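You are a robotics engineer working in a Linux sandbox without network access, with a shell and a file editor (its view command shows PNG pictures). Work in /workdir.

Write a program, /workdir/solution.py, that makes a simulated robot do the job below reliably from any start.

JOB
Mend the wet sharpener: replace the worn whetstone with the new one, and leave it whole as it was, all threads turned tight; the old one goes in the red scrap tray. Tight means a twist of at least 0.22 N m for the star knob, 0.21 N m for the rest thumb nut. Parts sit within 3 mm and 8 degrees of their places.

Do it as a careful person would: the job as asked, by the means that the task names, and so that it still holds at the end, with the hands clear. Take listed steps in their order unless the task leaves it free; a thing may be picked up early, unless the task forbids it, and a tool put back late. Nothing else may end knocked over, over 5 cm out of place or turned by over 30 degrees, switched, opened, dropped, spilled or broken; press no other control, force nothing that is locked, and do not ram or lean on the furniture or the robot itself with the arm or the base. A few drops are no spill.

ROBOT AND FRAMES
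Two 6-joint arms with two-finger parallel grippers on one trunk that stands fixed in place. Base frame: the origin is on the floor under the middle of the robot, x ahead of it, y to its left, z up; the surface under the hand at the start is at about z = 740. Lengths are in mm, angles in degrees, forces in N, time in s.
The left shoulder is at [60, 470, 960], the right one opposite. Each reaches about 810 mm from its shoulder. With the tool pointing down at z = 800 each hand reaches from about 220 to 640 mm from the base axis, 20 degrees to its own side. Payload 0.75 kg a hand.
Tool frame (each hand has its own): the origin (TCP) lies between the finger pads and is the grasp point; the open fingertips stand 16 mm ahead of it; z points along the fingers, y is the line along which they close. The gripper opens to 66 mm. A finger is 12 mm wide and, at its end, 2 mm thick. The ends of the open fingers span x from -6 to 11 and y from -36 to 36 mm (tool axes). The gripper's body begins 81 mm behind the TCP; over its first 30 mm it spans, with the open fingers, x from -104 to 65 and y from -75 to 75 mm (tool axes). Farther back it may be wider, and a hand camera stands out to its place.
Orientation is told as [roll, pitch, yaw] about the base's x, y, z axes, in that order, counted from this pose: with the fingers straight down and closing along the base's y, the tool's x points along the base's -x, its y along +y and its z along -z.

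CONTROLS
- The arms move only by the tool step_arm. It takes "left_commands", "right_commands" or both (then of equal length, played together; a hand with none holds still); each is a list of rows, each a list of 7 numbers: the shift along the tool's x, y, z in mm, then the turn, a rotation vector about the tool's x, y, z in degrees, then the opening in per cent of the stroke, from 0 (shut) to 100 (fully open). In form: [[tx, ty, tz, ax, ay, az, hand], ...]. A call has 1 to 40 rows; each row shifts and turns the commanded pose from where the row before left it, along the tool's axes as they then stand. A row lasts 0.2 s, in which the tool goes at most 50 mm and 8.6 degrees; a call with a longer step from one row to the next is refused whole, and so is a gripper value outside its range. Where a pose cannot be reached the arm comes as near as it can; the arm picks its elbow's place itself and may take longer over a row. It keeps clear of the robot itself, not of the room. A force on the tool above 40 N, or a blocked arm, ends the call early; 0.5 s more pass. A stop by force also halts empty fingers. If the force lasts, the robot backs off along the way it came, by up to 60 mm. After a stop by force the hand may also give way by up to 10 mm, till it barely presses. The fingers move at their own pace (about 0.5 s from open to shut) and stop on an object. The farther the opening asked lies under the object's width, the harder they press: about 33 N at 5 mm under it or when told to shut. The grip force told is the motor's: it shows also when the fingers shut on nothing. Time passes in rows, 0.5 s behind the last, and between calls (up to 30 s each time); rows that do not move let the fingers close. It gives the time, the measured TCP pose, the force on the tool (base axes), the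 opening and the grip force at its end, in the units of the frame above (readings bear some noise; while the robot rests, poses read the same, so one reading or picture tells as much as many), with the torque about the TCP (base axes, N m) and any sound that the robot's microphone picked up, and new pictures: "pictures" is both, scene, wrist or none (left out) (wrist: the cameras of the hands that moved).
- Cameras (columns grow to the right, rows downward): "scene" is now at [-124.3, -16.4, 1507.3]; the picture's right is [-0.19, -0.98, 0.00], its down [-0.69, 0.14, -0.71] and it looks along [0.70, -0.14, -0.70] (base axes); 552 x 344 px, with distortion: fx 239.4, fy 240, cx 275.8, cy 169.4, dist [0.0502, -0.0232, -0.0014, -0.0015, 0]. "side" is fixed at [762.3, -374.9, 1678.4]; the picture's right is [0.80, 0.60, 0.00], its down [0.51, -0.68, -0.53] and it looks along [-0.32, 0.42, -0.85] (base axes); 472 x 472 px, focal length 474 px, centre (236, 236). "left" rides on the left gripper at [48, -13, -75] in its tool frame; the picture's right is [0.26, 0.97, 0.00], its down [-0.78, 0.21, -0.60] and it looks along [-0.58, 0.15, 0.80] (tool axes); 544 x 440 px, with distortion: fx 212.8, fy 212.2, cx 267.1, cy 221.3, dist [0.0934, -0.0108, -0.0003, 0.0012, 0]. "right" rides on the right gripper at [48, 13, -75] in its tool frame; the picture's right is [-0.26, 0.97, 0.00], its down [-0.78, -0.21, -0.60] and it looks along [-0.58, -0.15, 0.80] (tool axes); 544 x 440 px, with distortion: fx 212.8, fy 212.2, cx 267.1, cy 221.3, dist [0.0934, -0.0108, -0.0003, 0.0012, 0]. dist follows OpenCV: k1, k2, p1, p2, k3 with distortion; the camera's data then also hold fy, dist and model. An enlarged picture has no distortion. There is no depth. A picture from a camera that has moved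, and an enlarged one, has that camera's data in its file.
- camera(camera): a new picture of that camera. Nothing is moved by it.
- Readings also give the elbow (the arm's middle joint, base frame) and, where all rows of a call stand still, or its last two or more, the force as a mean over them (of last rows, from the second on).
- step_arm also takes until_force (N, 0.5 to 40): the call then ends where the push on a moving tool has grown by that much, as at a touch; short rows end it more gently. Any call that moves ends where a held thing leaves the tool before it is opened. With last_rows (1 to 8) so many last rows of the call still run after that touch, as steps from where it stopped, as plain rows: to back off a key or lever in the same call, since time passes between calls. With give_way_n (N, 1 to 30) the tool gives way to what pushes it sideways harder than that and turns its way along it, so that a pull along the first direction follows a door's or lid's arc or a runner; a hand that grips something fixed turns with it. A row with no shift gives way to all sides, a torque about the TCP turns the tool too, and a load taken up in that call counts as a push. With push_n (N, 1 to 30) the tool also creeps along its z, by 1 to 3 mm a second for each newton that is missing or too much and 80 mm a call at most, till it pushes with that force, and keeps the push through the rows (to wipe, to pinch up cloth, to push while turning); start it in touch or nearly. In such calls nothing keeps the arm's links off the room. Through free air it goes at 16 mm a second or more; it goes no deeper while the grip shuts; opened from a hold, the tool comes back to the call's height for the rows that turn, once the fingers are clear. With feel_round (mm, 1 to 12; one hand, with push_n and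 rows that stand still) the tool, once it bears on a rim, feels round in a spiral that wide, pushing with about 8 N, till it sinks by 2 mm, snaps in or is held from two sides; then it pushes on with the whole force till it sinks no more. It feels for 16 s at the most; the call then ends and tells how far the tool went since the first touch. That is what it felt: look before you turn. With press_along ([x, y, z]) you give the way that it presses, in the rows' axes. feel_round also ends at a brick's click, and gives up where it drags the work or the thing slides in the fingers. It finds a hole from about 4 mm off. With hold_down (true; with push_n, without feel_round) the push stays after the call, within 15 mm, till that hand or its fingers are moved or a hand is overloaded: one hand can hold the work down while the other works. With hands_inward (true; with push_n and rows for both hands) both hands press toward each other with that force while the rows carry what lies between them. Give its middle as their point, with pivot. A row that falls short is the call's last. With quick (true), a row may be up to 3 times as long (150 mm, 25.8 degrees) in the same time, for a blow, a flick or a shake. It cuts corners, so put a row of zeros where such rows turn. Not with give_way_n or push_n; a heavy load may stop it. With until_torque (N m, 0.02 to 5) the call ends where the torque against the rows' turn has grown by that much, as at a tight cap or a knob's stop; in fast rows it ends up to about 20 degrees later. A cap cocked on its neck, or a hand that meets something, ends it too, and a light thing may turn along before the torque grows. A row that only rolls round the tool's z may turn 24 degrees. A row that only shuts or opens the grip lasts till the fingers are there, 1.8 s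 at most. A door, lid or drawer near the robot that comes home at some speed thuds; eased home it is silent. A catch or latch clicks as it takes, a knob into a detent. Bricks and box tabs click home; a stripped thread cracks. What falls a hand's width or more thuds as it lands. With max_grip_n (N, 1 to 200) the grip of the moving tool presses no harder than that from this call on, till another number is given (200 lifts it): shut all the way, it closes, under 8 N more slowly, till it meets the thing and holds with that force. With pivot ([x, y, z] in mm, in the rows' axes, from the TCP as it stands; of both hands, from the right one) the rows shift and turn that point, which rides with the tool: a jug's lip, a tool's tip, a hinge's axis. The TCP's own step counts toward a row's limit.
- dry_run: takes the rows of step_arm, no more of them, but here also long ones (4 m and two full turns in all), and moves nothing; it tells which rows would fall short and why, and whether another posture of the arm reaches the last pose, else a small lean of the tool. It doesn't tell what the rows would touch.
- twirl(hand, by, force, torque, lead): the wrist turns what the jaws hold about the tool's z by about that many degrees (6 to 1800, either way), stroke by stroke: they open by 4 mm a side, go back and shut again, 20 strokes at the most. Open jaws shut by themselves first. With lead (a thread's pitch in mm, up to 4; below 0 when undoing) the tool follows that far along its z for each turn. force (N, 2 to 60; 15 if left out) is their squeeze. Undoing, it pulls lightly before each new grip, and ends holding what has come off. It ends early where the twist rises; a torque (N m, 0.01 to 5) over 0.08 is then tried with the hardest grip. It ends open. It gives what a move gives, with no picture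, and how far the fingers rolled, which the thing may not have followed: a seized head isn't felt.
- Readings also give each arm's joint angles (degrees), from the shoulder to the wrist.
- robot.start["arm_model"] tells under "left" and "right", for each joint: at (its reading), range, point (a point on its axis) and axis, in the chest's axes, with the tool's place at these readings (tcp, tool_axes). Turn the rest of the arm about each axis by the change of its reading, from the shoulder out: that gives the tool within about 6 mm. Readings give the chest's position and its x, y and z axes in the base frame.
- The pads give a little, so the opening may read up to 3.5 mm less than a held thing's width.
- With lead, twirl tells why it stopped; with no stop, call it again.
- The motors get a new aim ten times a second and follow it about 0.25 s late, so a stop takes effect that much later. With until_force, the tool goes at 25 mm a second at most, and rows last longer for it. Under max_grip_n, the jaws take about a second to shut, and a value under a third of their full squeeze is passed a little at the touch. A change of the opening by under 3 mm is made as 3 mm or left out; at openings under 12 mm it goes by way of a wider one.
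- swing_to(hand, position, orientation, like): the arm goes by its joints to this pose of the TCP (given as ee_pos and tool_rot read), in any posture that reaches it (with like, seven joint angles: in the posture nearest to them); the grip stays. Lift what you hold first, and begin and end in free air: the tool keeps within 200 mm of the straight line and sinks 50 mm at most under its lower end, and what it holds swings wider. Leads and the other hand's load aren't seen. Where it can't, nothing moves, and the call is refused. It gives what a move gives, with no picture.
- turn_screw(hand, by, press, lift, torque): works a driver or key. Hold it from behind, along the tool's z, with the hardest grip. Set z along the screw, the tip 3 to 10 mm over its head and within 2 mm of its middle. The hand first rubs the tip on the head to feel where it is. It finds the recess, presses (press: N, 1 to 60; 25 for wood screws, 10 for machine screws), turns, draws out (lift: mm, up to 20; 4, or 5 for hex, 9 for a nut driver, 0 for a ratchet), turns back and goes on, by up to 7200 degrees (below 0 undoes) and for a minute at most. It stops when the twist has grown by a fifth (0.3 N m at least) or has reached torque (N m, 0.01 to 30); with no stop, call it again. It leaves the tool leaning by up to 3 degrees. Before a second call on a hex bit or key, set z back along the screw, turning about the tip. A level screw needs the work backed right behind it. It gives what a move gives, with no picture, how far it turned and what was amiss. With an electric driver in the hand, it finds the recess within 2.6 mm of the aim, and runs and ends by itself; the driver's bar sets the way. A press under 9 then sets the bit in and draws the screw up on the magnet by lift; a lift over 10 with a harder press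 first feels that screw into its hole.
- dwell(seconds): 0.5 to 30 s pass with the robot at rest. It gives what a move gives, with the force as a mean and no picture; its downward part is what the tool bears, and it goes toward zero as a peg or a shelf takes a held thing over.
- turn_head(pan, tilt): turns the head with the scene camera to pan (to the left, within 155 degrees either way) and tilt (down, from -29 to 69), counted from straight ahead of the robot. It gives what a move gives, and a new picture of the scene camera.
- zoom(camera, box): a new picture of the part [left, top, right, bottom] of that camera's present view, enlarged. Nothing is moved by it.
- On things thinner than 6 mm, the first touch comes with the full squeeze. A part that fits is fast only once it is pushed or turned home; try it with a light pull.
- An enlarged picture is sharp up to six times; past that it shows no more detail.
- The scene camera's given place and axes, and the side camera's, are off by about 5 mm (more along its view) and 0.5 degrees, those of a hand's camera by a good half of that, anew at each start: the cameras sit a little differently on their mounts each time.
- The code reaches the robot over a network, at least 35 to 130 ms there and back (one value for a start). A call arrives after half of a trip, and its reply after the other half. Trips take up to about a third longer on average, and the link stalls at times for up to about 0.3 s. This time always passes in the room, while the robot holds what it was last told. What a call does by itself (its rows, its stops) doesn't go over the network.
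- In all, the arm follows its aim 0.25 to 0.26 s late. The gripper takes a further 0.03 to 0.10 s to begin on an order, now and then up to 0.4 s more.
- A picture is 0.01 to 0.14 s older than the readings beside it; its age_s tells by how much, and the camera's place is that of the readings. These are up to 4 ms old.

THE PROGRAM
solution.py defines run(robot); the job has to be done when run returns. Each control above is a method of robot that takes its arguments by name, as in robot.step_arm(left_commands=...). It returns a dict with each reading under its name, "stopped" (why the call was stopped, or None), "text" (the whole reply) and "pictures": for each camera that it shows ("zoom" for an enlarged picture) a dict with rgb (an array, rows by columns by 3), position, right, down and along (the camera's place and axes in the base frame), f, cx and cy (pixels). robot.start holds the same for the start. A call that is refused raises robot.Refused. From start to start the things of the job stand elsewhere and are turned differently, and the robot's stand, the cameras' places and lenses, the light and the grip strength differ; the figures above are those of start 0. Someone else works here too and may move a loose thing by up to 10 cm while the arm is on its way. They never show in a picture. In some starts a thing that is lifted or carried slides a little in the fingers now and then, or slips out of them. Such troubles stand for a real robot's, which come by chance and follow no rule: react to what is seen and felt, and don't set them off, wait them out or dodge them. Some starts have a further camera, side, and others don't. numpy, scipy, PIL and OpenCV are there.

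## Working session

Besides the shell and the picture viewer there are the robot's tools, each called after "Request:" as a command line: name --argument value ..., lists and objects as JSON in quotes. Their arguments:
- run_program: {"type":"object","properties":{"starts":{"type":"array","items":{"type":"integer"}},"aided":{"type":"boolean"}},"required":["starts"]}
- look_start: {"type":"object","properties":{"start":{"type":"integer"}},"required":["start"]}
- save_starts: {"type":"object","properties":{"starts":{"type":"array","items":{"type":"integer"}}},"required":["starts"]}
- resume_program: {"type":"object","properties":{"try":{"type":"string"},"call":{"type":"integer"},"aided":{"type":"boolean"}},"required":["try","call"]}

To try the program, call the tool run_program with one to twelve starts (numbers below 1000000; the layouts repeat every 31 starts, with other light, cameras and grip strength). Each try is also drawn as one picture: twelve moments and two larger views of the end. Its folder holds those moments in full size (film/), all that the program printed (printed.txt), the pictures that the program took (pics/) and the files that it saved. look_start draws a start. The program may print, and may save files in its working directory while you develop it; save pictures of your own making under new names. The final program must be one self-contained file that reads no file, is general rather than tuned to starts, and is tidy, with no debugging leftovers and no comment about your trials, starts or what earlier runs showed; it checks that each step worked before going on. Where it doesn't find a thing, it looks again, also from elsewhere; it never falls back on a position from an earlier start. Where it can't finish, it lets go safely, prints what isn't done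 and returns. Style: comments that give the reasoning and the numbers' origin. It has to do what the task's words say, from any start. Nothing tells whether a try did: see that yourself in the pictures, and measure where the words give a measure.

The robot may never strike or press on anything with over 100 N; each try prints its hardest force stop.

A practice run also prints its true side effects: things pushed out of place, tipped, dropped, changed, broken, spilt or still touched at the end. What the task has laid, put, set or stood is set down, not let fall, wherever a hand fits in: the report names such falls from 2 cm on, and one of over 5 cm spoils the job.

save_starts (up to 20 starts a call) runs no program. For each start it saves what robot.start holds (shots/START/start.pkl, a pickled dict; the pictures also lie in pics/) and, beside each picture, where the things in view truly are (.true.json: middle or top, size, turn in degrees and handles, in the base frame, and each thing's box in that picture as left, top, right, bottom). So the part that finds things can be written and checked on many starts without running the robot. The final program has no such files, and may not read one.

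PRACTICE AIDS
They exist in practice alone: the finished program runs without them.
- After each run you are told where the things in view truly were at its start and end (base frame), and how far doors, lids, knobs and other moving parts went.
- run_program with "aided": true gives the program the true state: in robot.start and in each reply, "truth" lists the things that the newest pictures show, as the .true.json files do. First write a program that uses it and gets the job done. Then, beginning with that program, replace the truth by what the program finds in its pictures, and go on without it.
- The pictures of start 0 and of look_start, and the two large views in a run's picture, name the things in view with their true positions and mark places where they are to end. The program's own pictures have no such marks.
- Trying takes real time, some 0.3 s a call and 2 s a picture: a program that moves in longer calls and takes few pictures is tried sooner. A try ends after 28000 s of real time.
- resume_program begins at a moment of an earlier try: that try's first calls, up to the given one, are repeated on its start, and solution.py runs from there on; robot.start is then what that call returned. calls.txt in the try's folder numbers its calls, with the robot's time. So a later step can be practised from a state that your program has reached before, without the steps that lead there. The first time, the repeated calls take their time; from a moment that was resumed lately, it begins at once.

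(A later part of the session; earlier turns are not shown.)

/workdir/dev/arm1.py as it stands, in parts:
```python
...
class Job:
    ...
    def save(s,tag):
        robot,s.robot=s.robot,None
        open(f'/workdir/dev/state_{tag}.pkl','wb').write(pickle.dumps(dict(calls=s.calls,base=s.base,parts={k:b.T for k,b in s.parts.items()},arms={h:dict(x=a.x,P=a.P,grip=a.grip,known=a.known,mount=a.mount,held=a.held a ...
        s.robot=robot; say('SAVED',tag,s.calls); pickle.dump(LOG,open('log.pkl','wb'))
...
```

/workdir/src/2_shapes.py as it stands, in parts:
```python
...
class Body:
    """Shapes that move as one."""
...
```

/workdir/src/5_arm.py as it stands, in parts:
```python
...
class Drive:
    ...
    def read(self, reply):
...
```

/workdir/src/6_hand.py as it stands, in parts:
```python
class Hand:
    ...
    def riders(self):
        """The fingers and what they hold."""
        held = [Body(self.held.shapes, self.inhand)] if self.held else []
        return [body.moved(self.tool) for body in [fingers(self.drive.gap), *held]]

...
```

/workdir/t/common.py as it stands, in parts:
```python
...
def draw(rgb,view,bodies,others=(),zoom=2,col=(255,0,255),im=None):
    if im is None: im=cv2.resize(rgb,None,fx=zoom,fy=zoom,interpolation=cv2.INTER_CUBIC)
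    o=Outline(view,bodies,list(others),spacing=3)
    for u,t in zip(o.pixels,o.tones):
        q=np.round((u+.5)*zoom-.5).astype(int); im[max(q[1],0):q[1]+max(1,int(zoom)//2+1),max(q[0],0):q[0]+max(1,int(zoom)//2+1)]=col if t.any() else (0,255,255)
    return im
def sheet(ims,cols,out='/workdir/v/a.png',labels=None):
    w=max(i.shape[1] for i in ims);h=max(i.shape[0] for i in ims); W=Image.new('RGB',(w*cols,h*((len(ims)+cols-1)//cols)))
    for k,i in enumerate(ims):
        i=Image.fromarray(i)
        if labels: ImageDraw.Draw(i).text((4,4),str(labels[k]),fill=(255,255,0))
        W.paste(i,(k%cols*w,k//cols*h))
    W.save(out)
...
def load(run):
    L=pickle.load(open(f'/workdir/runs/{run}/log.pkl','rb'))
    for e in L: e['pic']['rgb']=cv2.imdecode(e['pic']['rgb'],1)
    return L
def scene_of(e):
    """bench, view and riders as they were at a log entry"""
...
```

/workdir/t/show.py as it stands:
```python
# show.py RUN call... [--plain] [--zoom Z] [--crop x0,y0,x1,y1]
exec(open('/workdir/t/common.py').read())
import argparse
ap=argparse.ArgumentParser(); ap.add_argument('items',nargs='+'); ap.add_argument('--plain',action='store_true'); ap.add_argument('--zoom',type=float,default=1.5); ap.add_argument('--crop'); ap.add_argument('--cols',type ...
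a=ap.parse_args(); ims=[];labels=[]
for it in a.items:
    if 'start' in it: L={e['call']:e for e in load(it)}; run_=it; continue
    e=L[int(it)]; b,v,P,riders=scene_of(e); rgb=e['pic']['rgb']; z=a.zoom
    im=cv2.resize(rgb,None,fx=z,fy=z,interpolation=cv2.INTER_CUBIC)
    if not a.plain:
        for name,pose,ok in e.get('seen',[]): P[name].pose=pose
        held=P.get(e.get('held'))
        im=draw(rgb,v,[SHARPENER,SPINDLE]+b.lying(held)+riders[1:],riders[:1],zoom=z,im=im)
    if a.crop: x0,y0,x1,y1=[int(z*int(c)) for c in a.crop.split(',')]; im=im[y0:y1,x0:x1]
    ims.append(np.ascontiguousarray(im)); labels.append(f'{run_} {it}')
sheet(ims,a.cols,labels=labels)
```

```bash
cd /workdir && python3 t/show.py 029_start3 483 487 029_start8 464 466 029_start7 476 481 --zoom 3 --crop 150,110,390,330 --cols 3 --plain && cp v/a.png v/b.png && python3 t/show.py 029_start3 483 487 029_start8 464 466 029_start7 476 481 --zoom 3 --crop 150,110,390,330 --cols 3
```

```text
(no output)
```

View /workdir/v/b.png

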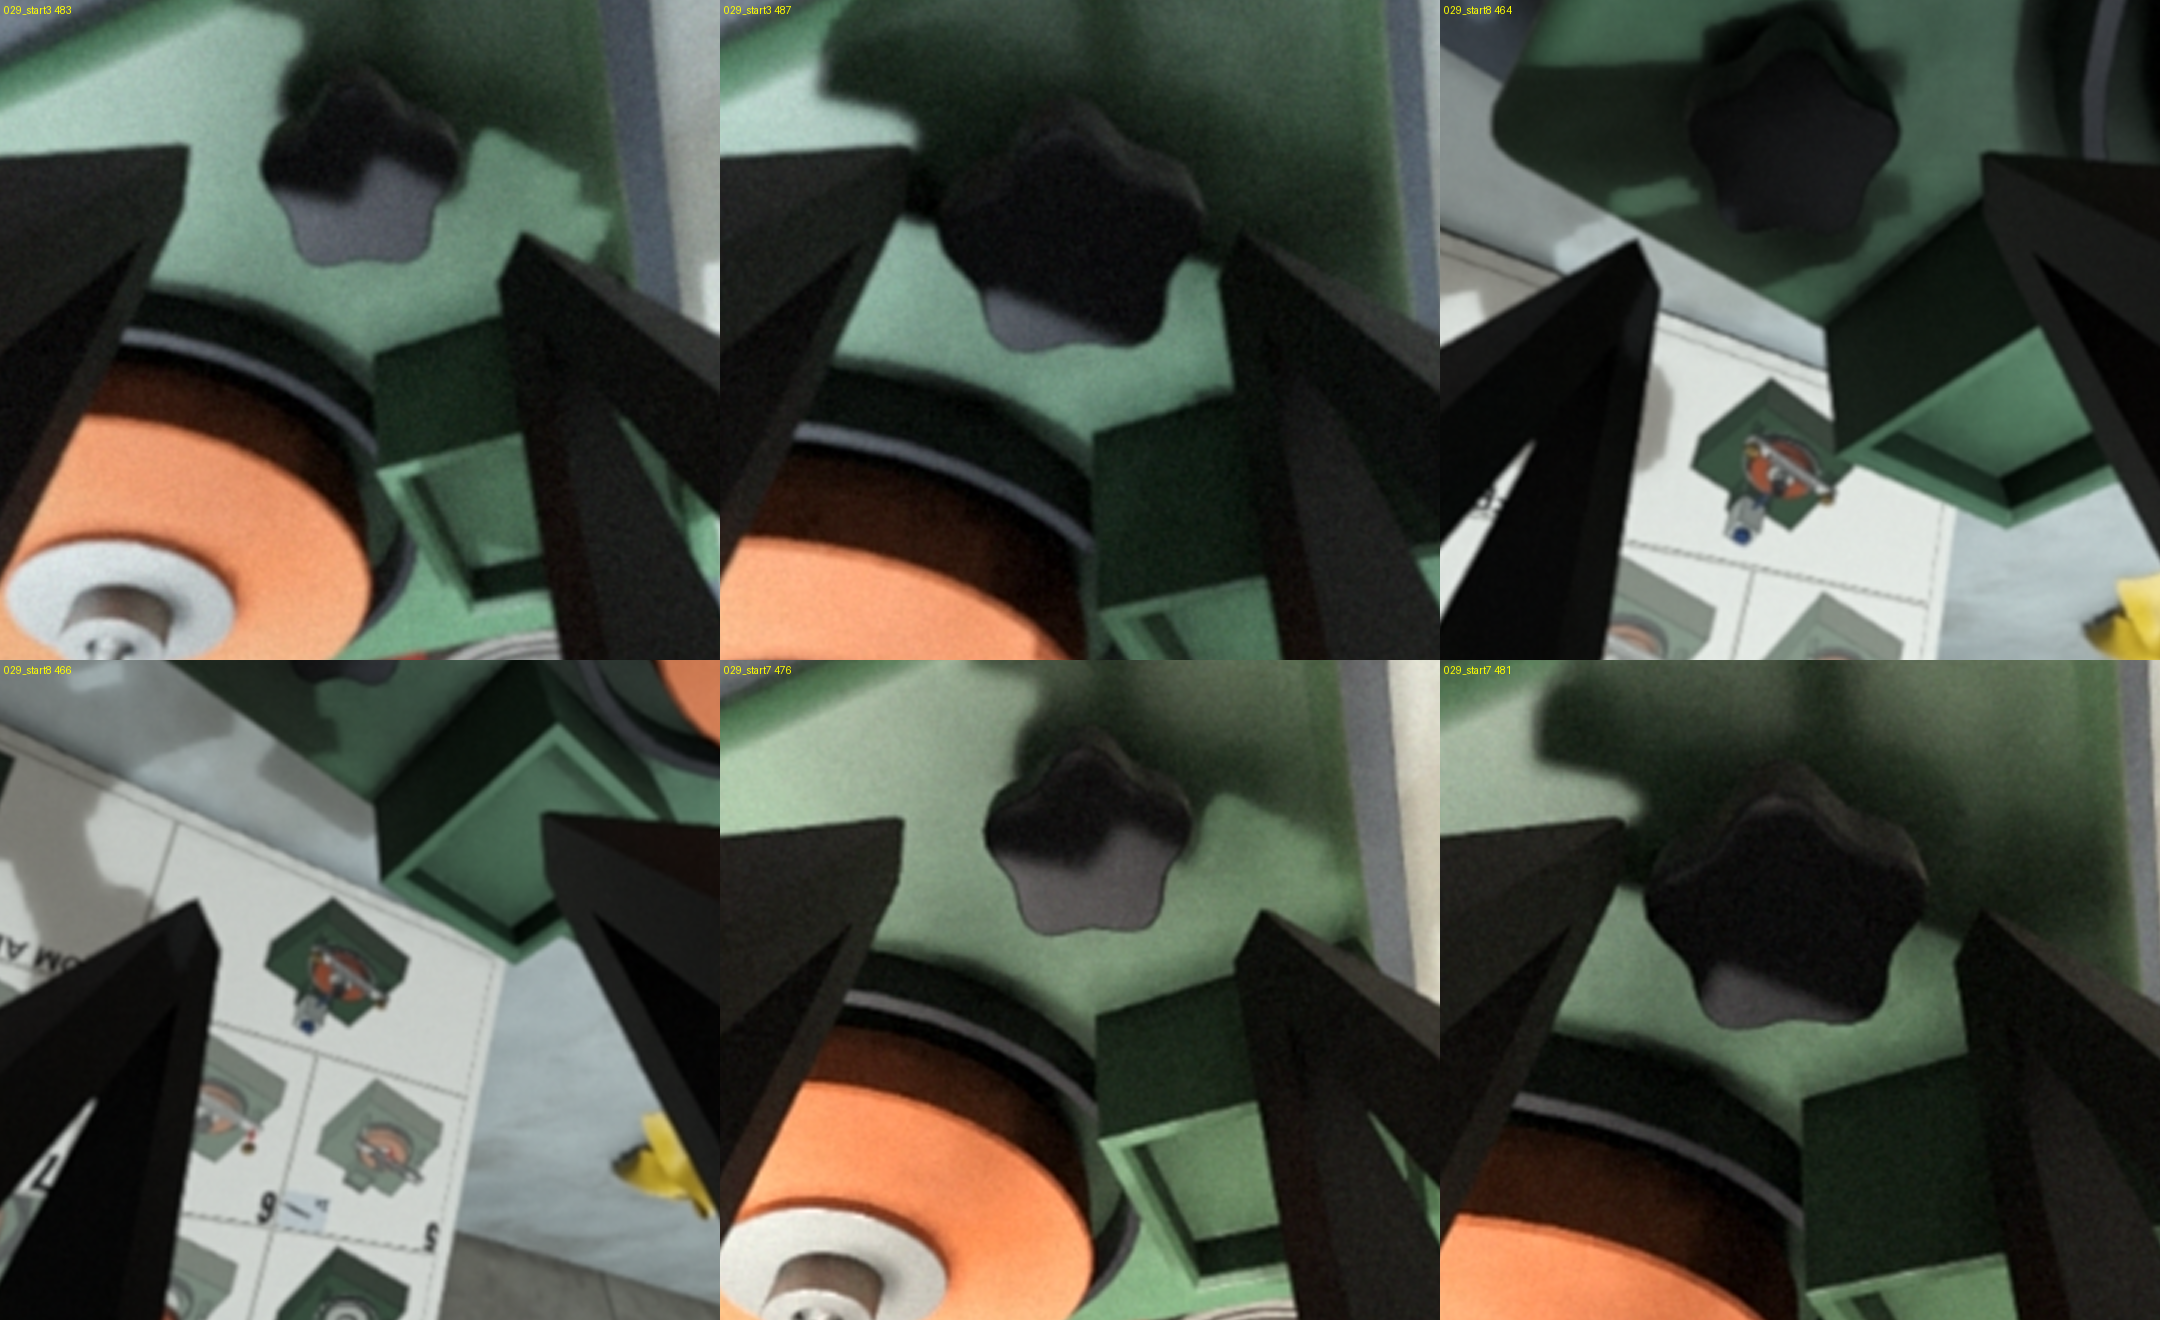

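```bash
cd /workdir && sed -n '/===== 12/,$p' runs/029_start1/dbg.txt | cut -c1-215 | head -60
```

```text
 400 ===== 12 fit the new stone t 678.2 wall 1106 cpu 52
 401   travel [-204. -435.  289.] tilt 3 yaw -1 miss [0.04 2.26 0.45 0.28 0.11 0.08] bias [-0.17 -0.    0.13  0.12  0.12 -0.33] play [ 0.1   0.12  0.07 -0.06 -0.03  0.04]
 402   travel [ 42. 267.  68.] tilt 24 yaw -75 miss [ 0.83 -1.16  0.58 -0.14 -0.01 -0.34] bias [-0.08 -0.41  0.39  0.04 -0.06  0.13] play [ 0.01 -0.03  0.04 -0.1  -0.02 -0.02]
 403   look l 0.84 96 innov [-0.69 -0.95  0.89 -0.05 -0.14  0.18] at [ 42. 265.  56.]
 403   seen new stone 0.85 204 [ 85.75 275.24  11.27] err [ 0.7  0.4 -0.7] yaw 0.0/0.0 tilt 0.8/0
 404   settle 1 tol 1.5 [-0.05 -1.6  -4.23] -> [-0.7  -0.07  0.48  0.06 -0.18 -0.02]
 406   slide True 15:(-1.2,-0.2,-0.6) 4:(0.4,-0.5,-0.5) rot [-0.02 -0.05  0.3 ] F [0.2, 0.2, 1.4]
 407   look l 0.86 84 innov [-0.26  0.14 -0.19 -0.17 -0.07  0.05] at [ 41. 264.  29.]
 407   seen new stone 0.85 192 [ 86.24 274.88  10.65] err [ 1.1  0.1 -1.4] yaw 0.0/0.0 tilt 1.4/0
 409   settle 2 tol 0.9 [ 1.36 -0.73 -4.32] -> [-0.04  0.21 -0.36  0.23 -0.07 -0.05]
 411   took new stone 39.6 33.0 [ 8.37 45.08 24.47]
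 413   slide True 4:(1.9,-0.0,2.7) 7:(2.7,-0.1,3.0) rot [-0.14 -0.61  0.3 ] F [1.8, 0.3, -7.6]
 414   travel [-47. 170.  71.] tilt 24 yaw -45 miss [-1.59  0.04  0.32  0.03  0.14  0.19] bias [-0.21 -0.39  0.32  0.22 -0.01 -0.19] play [ 0.02 -0.01  0.05 -0.1  -0.03 -0.02]
 415   look l 0.69 95 innov [ 0.59  0.74 -0.9   0.39  0.11  0.09] at [-12. 199.  46.]
 415   held new stone 0.88 189 [ 0.34 -0.88 -0.39 -0.25 -1.65  0.1 ] err [ 1.1 -1.1 -0.5] yaw 29.7/30.0 tilt 2.1/1
 419   settle 4 tol 1.5 [ -0.38   1.35 -41.49] -> [-2.    3.29 -5.57  0.31  0.62  0.49]
 419 !!! Trying to fit the new stone: something holds the hand back.
 420   travel [-49. 186.  71.] tilt 22 yaw -45 miss [ 1.82 -1.75  8.5  -0.54 -0.69 -0.34] bias [-0.1  -0.49  0.15 -0.23 -0.02 -0.33] play [ 0.07  0.07  0.1  -0.05 -0.03  0.05]
 421   look l 0.85 127 innov [ 0.67 -1.19 -0.18  0.09 -0.22  0.22] at [-20. 218.  37.]
 421   held new stone 0.82 179 [-0.43  0.2  -0.75 -0.85 -1.16  0.34] err [-0.4  0.  -0.3] yaw 30.4/31.0 tilt 0.8/1
 424   settle 3 tol 1.5 [  2.28  -2.08 -32.71] -> [-0.35  0.98 -1.6   0.03  0.23  0.24]
 428   slide True 1:(-0.3,1.5,-2.6) -2:(-0.7,2.1,-3.3) rot [ 0.47  0.23 -0.08] F [-5.7, 3.1, 12.3]
 433   slide False 11:(1.4,-2.5,7.4) rot [-0.53 -0.76 -0.29] F [-0.7, 0.5, -2.1]
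 434   look l 0.86 92 innov [-0.53 -1.84 -1.32 -0.39  0.11  0.33] at [-51. 185.  17.]
 434   seen new stone 0.75 167 [-15.5  214.37   6.12] err [-0.6  0.2  0.1] yaw 30.2/31.0 tilt 6.4/6
 436   travel [-63. 217.  59.] tilt 24 yaw -93 miss [ 1.56 -2.9   3.77 -0.36 -0.42 -0.18] bias [-0.04 -0.62  0.2  -0.18  0.01  0.13] play [ 0.02  0.14  0.07 -0.08 -0.01  0.08]
 437   look l 0.76 175 innov [ 0.21 -2.5   0.87 -0.22 -0.1   0.09] at [-66. 217.  42.]
 437   seen new stone 0.76 188 [-16.89 215.33   6.67] err [0.1 0.2 0.6] yaw 30.1/30.0 tilt 5.9/6
 439   settle 2 tol 1.5 [ 2.46 -2.1   0.21] -> [-0.66  1.26 -0.73  0.23  0.03 -0.06]
 441   slide True 15:(0.9,-0.6,2.2) 4:(1.0,-1.4,2.2) rot [-0.46 -0.44 -0.05] F [-0.7, -1.2, 0.6]
 442   look l 0.77 136 innov [-0.34 -0.29 -0.36 -0.21 -0.11  0.13] at [-65. 216.  18.]
 442   seen new stone 0.73 163 [-16.59 214.61   6.05] err [ 0.3 -0.4 -0. ] yaw 30.2/30.0 tilt 6.1/6
 446   settle 4 tol 0.9 [ 1.84 -1.79 -2.32] -> [-0.49  0.18 -0.05  0.13 -0.   -0.22]
 448   took new stone 39.6 33.2 [ 8.42 44.81 24.34]
 450   slide True 4:(0.8,0.2,1.0) 7:(2.2,-0.5,2.4) rot [-0.09 -0.76 -0.13] F [2.7, -2.1, -8.2]
 451 STOPPED stopped in row 6 (left hand): the held thing left the tool; the commanded pose is now the measured one
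 451 !!! Trying to fit the new stone: stopped in row 6 (left hand): the held thing left the tool; the commanded pose is now the measured one.
 454   look l 0.82 197 innov [ 0.3  -0.75  0.28  0.07  0.1  -0.07] at [-66. 211.  49.]
 454   UNSEEN new stone 0.06 9 [-12.85 210.52  48.34] err [ 4.1 -2.5 42.3] yaw 34.5/32.0 tilt 5.8/6 BAD
 454   UNSEEN new stone 0.06 11 [-15.77 207.27  43.94] err [ 1.4 -6.2 37.9] yaw 34.3/32.0 tilt 5.6/6 BAD
 456   look l 0.84 218 innov [ 0.45 -1.18  0.6   0.27  0.05  0.05] at [-71. 214. 109.]
 456   UNSEEN new stone 0.05 13 [-14.52 210.78  47.92] err [ 2.5 -2.2 41.9] yaw 34.5/32.0 tilt 5.6/6 BAD
 456   UNSEEN new stone 0.11 23 [-21.13 217.87  46.89] err [-4.   4.8 40.9] yaw 34.5/32.0 tilt 5.0/6 BAD
 456   seen new stone 0.89 158 [-17.85 214.25   6.66] err [-0.8  1.   0.6] yaw -0.1/32.0 tilt 5.9/6
 458   travel [-65. 216.  60.] tilt 23 yaw -92 miss [-0.06 -1.23  1.7  -0.07  0.11  0.17] bias [-0.01  0.35  0.34 -0.87  0.33  0.62] play [ 0.05  0.07  0.06  0.02 -0.06  0.13]
 459   look l 0.73 165 innov [-0.51 -2.56 -0.37 -0.08 -0.02 -0.02] at [-65. 216.  46.]
 459   seen new stone 0.78 199 [-17.8  214.34   6.54] err [-0.8  1.2  0.5] yaw -0.0/32.0 tilt 5.7/6
 461   settle 2 tol 1.5 [ 1.01 -2.03 -3.7 ] -> [-1.26  0.35  0.13  0.24  0.12 -0.37]
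 463   slide True 15:(1.4,-0.9,0.5) 4:(-0.2,-1.0,0.2) rot [-0.3   0.08  0.14] F [-3.1, 1.6, 0.4]
 464   look l 0.79 134 innov [-0.24 -1.1  -0.49 -0.3  -0.09  0.13] at [-64. 215.  20.]
 464   seen new stone 0.76 177 [-17.45 213.63   6.01] err [-0.5  0.5 -0. ] yaw 0.0/32.0 tilt 6.0/6
 466   settle 2 tol 0.9 [ 0.06 -1.97 -4.39] -> [-0.37  0.24 -0.49  0.06  0.07 -0.16]
 468   took new stone 39.2 33.0 [ 9.12 44.53 24.55]
 470   slide True 4:(-0.5,0.9,-0.5) 7:(-0.3,0.9,0.2) rot [ 0.42 -0.13 -0.39] F [2.6, -1.1, -7.9]
 471   travel [-46. 170.  71.] tilt 24 yaw -45 miss [ 0.39  1.01 -2.3   0.32 -0.04  0.24] bias [-0.01  0.4   0.41 -0.66  0.03  0.28] play [ 0.08  0.07  0.08  0.04 -0.06  0.16]
 472   look l 0.8 111 innov [ 0.08  0.95 -0.49  0.29 -0.07  0.14] at [-15. 198.  47.]
 472   held new stone 0.85 179 [ 0.4  -0.85 -0.27  0.23 -0.02 -0.11] err [0.5 0.1 0.4] yaw 45.0/78.0 tilt 0.9/2
 476   settle 4 tol 1.5 [  2.57   2.07 -42.37] -> [-1.99  3.13 -3.54  0.32  0.52  0.44]
 476 !!! Trying to fit the new stone: something holds the hand back.
 477   travel [-45. 170.  71.] tilt 24 yaw -45 miss [ 0.93 -2.44  8.74 -0.37 -0.56  0.13] bias [-0.    0.05  0.37 -0.38 -0.11 -0.16] play [ 0.08  0.14  0.07 -0.08 -0.05  0.1 ]
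```

```bash
cd /workdir && sed -n '/===== 16/,$p' runs/029_start9/dbg.txt | cut -c1-250 | head -75
```

```text
 579 ===== 16 fit the tool rest t 1005.6 wall 1668 cpu 48
 581   travel [ -48. -281.   58.] tilt 0 yaw 91 miss [ 0.12  0.17 -0.42 -0.08 -0.04  0.14] bias [ 0.13 -0.13  0.12 -0.18  0.22 -0.13] play [ 0.08  0.08  0.09 -0.09 -0.08  0.04]
 582   look r 0.87 34 innov [-0.11 -0.07 -0.3  -0.07  0.12  0.  ] at [ -48. -283.   48.]
 582   seen tool rest 0.98 215 [ -48.14 -274.51    0.39] err [-0.4 -0.5  1.1] yaw 0.5/1.0 tilt 1.6/0
 583   settle 1 tol 1.5 [ 0.34 -0.76 -6.35] -> [-0.03 -0.6   0.25 -0.08 -0.14 -0.05]
 585   slide True 15:(-0.2,-0.5,0.0) 4:(0.5,0.3,-0.1) rot [ 0.21 -0.29  0.12] F [0.5, 0.8, 0.8]
 586   look r 1.0 10 innov [-0.06  0.02  0.02  0.01  0.01  0.01] at [ -48. -284.   20.]
 586   seen tool rest 0.99 251 [ -48.08 -274.35    0.02] err [-0.1 -0.4  0.8] yaw 0.5/1.0 tilt 0.4/0
 587   settle 1 tol 0.9 [ 0.34  0.16 -4.24] -> [-0.1   0.88 -0.34  0.21  0.04 -0.22]
 589   took tool rest 5.2 32.8 [-8.02 -0.49 26.42]
 591   slide True 4:(-0.8,-1.6,-0.4) 7:(-0.6,-0.3,-0.6) rot [-0.02 -0.01  0.31] F [2.4, 1.1, -3.1]
 592   travel [-47.  -8. 177.] tilt 0 yaw 90 miss [ 1.46 -0.04  0.4  -0.12 -0.17 -0.29] bias [ 0.17 -0.22  0.21 -0.19  0.2  -0.25] play [ 0.08  0.08  0.11 -0.1  -0.06  0.08]
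 593   look r 0.88 175 innov [ 0.11 -0.26  0.72  0.35 -0.05  0.1 ] at [-48.  -0. 150.]
 593   held tool rest 0.83 94 [0.5  0.18 0.78 0.08 0.5  0.04] err [ 0.4 -0.5 -0.8] yaw 0.2/0.0 tilt 0.5/0
 594   settle 1 tol 1.5 [ 1.65  0.54 -7.42] -> [ 0.3  -0.76 -1.04  0.1  -0.12 -0.07]
 595   look r 0.88 163 innov [-0.11 -0.51  0.18  0.29  0.02  0.09] at [-48.   0. 142.]
 595   held tool rest 0.84 95 [ 0.06  0.12  0.03 -0.17  0.17 -0.08] err [ 0.2  0.1 -0.6] yaw 0.1/0.0 tilt 0.6/0
 596   settle 1 tol 0.8 [ 0.86 -0.05 -0.6 ] -> [-0.21 -0.18 -0.46 -0.21 -0.05  0.22]
 605   slide True 25:(0.8,0.0,0.3) 21:(0.1,-0.1,0.6) 18:(-1.0,0.4,0.2) 15:(-0.5,0.6,0.4) 12:(0.2,-0.7,-0.2) 8:(-0.2,-0.1,0.3) 5:(0.0,-0.1,0.2) 2:(-0.2,0.4,0.2) -2:(-0.0,0.6,-0.5) rot [ 0.01  0.05 -0.08] F [0.8, 0.5, 2.1]
 610   slide True 10:(0.3,-0.1,0.5) 21:(0.6,-0.0,1.1) 32:(0.1,0.2,1.0) rot [-0.14  0.03  0.05] F [-0.1, 0.1, -2.0]
 611   look r 0.78 189 innov [ 0.2  -0.35  0.07  0.11  0.04  0.02] at [-46.  -9. 158.]
 611   seen tool rest 0.91 196 [-47.05  -0.58 113.05] err [-0.2 -0.6  0.8] yaw -0.2/0.0 tilt 0.6/0
 611 ===== 17 fit the right thumb nut t 1050.3 wall 1731 cpu 49
 613   travel [ -93. -229.   51.] tilt 0 yaw 60 miss [ 0.56  0.43  0.81  0.12 -0.06  0.65] bias [ 0.11 -0.16  0.08 -0.19  0.3   0.17] play [ 0.06  0.06  0.14 -0.08 -0.03  0.07]
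 614   look r 0.78 21 innov [-0.56  0.28 -0.38 -0.14  0.18  0.01] at [ -94. -231.   39.]
 614   seen right thumb nut 0.85 41 [ -94.55 -230.49    2.64] err [-0.4 -0.6  2.6] yaw 15.0/73.0 tilt 1.3/0
 615   settle 1 tol 1.5 [-0.1   0.41 -4.16] -> [ 0.36  0.01  0.37  0.04 -0.15 -0.58]
 617   slide True 13:(0.2,0.1,0.3) 4:(0.6,0.5,0.0) rot [ 0.12 -0.15 -0.27] F [0.6, 1.1, 1.1]
 618   look r 0.0 0 innov [0. 0. 0. 0. 0. 0.] at [ -95. -231.   17.]
 618   seen right thumb nut 0.91 50 [ -94.48 -229.98    1.19] err [-0.3 -0.1  1.2] yaw 15.0/73.0 tilt 1.7/0
 620   settle 2 tol 0.9 [ 0.42  1.3  -5.36] -> [ 0.11  0.64  0.28  0.09 -0.09  0.1 ]
 622   took right thumb nut 27.2 32.6 [ 1.68 -0.02 21.09]
 624   slide True 4:(-0.4,-0.6,-0.1) 7:(-0.7,-0.1,-0.3) rot [-0.13  0.13  0.15] F [2.5, 0.8, -2.5]
 625   travel [-46. -94. 172.] tilt 0 yaw 45 miss [ 0.33  0.68  0.88 -0.08  0.06 -0.21] bias [ 0.08 -0.19  0.26 -0.13  0.27 -0.38] play [ 0.07  0.06  0.17 -0.08  0.02  0.02]
 626   look r 0.92 222 innov [ 0.3   1.3   1.79 -0.82  0.05  0.03] at [-47. -96. 150.]
 626   held right thumb nut 0.59 34 [-2.51 -0.88  2.53  0.52 -2.89  0.01] err [ 1.6  0.3 -1.9] yaw -0.0/58.0 tilt 3.0/0
 627   settle 1 tol 1.5 [-1.94 -0.6  -5.12] -> [-0.12 -0.12 -0.51  0.03 -0.07  0.25]
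 628   look r 0.93 225 innov [ 0.14  1.04  1.3  -0.63  0.07 -0.12] at [-48. -95. 142.]
 628   held right thumb nut 0.53 30 [ -2.99  -0.37   1.16   0.55 -11.58   0.08] err [ 2.4  0.5 -4.4] yaw -1.0/58.0 tilt 11.4/3 BAD
 629   settle 1 tol 0.8 [-1.6  -1.61  0.28] -> [-0.23  0.25  0.26 -0.22 -0.21  0.12]
 635   slide False 10:(0.5,0.1,0.6) 7:(0.8,-0.1,0.7) 4:(0.5,-0.5,-1.3) 1:(-0.7,-1.3,-3.6) rot [-0.32  0.19 -0.05] F [2.4, 1.2, 12.2]
 638   slide True 3:(0.3,-0.1,0.2) 7:(0.5,-0.3,1.0) 10:(0.3,0.0,0.1) rot [ 0.08 -0.08  0.13] F [-0.2, 0.5, -2.6]
 639   look r 0.9 205 innov [ 0.31  0.6   0.45 -0.2   0.2  -0.13] at [-47. -94. 143.]
 639   held right thumb nut 0.84 48 [-0.76 -0.04  0.75  0.15  2.39  0.04] err [ 2.6  0.3 -5.6] yaw -0.1/58.0 tilt 2.2/15 BAD
 640   settle 1 tol 0.8 [-0.36 -1.07 -1.4 ] -> [ 0.24 -0.3   1.02  0.19 -0.06  0.05]
 647   slide False 10:(0.4,0.1,-0.3) 7:(0.6,0.4,0.5) 4:(0.6,0.3,-0.5) 1:(0.3,0.2,-3.4) -2:(-1.2,-1.4,-5.8) rot [-0.53  0.37  0.11] F [0.7, 1.0, 14.2]
 650   slide True 4:(-0.1,-0.7,-0.1) 7:(-0.9,-1.5,-1.3) 11:(-0.3,-1.1,-1.1) rot [ 0.   -0.12  0.07] F [0.3, 0.2, -2.2]
 651   settle 1 tol 1.5 [-0.17 -2.53 -2.09] -> [ 0.41 -0.19  0.36  0.28 -0.1   0.02]
 652   look r 0.9 200 innov [ 0.13  0.6   0.22 -0.22  0.11 -0.06] at [-46. -95. 141.]
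 652   held right thumb nut 0.79 44 [ 0.13 -0.1   0.33 -0.11  1.54 -0.01] err [ 2.8  0.7 -6. ] yaw -0.0/58.0 tilt 1.9/13 BAD
 653   settle 1 tol 0.8 [ 0.7   0.53 -0.05] -> [ 0.19 -0.03  0.37  0.03 -0.11  0.08]
 660   slide False 10:(0.3,0.2,1.2) 7:(-0.3,-0.0,0.4) 4:(-0.2,-0.1,0.2) 1:(-0.3,-0.3,-2.6) -2:(-0.7,-1.0,-5.4) rot [-0.39  0.29  0.05] F [-0.1, -0.4, 9.8]
 663   slide True 4:(-0.6,-0.5,0.5) 7:(-1.0,-0.7,-1.4) 11:(0.3,-0.9,-1.6) rot [-0.07  0.03 -0.08] F [-0.7, -0.1, -1.8]
 664   settle 1 tol 1.5 [-1.62 -0.62 -2.64] -> [ 0.08 -0.3  -0.07  0.09 -0.   -0.03]
 665   look r 0.92 206 innov [ 0.18  0.54  0.73 -0.21  0.1  -0.07] at [-48. -94. 141.]
 665   held right thumb nut 0.77 43 [ 0.23 -0.07  0.18  0.08  1.26  0.02] err [ 2.7  0.5 -6. ] yaw 0.1/58.0 tilt 1.6/11 BAD
 666   settle 1 tol 0.8 [ 1.48  1.   -0.04] -> [-0.48 -0.35  0.52  0.13 -0.   -0.09]
 673   slide False 10:(0.7,-0.3,-0.3) 7:(0.8,-0.3,0.5) 4:(0.3,-0.4,0.0) 1:(-0.9,-1.4,-2.1) -2:(-1.4,-2.0,-4.7) rot [-0.58  0.48  0.01] F [1.5, 1.7, 11.8]
 676   slide True 4:(-0.6,-1.0,-1.1) 8:(-0.5,-0.9,-0.5) 12:(-0.2,-0.4,-1.0) rot [-0.22  0.1   0.  ] F [0.3, -0.5, -2.7]
 677   settle 1 tol 1.5 [-2.89 -3.65 -2.01] -> [ 0.76  0.22  0.    0.01 -0.1   0.08]
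 678   look r 0.92 204 innov [ 0.01  0.3   0.36 -0.19  0.03 -0.12] at [-49. -96. 142.]
 678   held right thumb nut 0.73 41 [ 0.55 -0.01 -0.37  0.28  1.01  0.05] err [ 2.3  0.2 -5.6] yaw -0.1/58.0 tilt 1.2/10 BAD
 679   settle 1 tol 0.8 [ 1.51  0.9  -1.36] -> [ 0.28 -0.51 -0.49 -0.07  0.1   0.05]
 686   slide False 10:(-0.3,0.4,-0.1) 7:(0.0,0.3,0.5) 4:(0.0,0.5,0.1) 1:(-0.1,0.1,-2.8) -2:(-0.9,-0.7,-5.7) rot [-0.53  0.55  0.05] F [-0.2, -0.6, 12.7]
 689   slide True 4:(0.3,-0.6,-1.6) 7:(-0.6,-0.9,-1.5) 11:(-0.1,-0.6,-1.1) rot [-0.33  0.16 -0.19] F [-0.5, -0.7, -3.3]
 690   settle 1 tol 1.5 [ 0.29 -2.56 -2.06] -> [-0.93 -1.1  -1.94 -0.49  0.39  0.1 ]
 691   look r 0.91 203 innov [ 0.12  0.43 -0.   -0.23  0.09 -0.05] at [-47. -95. 142.]
 691   held right thumb nut 0.65 41 [ -1.78  -0.16  -0.8    0.77 -11.69   0.19] err [ 2.6  0.9 -5.3] yaw -1.3/58.0 tilt 12.1/8 BAD
 692   settle 1 tol 0.8 [-1.82 -2.32 -1.84] -> [ 0.31  0.15  0.04  0.1  -0.17  0.04]
 698   slide False 10:(0.6,1.1,1.2) 7:(-0.0,-0.2,0.4) 4:(0.1,-0.7,-0.9) 1:(0.2,-0.5,-3.8) rot [-0.08  0.09  0.05] F [2.2, 1.7, 11.4]
 700   slide True 5:(-0.0,-0.2,0.0) 10:(0.1,-0.1,0.3) rot [0.21 0.03 0.06] F [-0.6, 0.9, -3.0]
 701   settle 1 tol 1.5 [ 2.68  0.62 -0.73] -> [ 0.44 -0.25  0.37  0.15 -0.01  0.06]
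 702   look r 0.86 198 innov [ 0.22  0.17 -0.31  0.16 -0.02 -0.03] at [-45. -95. 142.]
 702   held right thumb nut 0.73 44 [-1.67  0.01  0.97 -0.16  0.18 -0.05] err [ 2.7  0.9 -6.7] yaw -0.0/57.0 tilt 0.4/20 BAD
 703   settle 1 tol 0.8 [-0.29 -0.91  0.69] -> [0.22 0.54 0.33 0.07 0.07 0.02]
```

```bash
cd /workdir && python3 t/show.py 029_start9 618 626 628 639 --zoom 4 --crop 200,180,340,300 --cols 4 --plain && cp v/a.png v/b.png && python3 - <<'EOF'
exec(open('/workdir/t/common.py').read())
L={e['call']:e for e in load('029_start9')}; ims=[]
for c in (618,626,628,639):
    e=L[c]; b,v,P,riders=scene_of(e); rgb=e['pic']['rgb']; z=4
    n=P['right thumb nut']
    body=riders[1] if e['held'] else Body(n.shapes,e['seen'][-1][1])
    im=draw(rgb,v,[body],riders[:1],zoom=z)
    ims.append(np.ascontiguousarray(im[180*z:300*z,200*z:340*z]))
sheet(ims,4); a=np.array(Image.open('/workdir/v/a.png')); b=np.array(Image.open('/workdir/v/b.png')); Image.fromarray(np.vstack([b,a])).save('/workdir/v/a.png')
EOF
```

```text
(no output)
```

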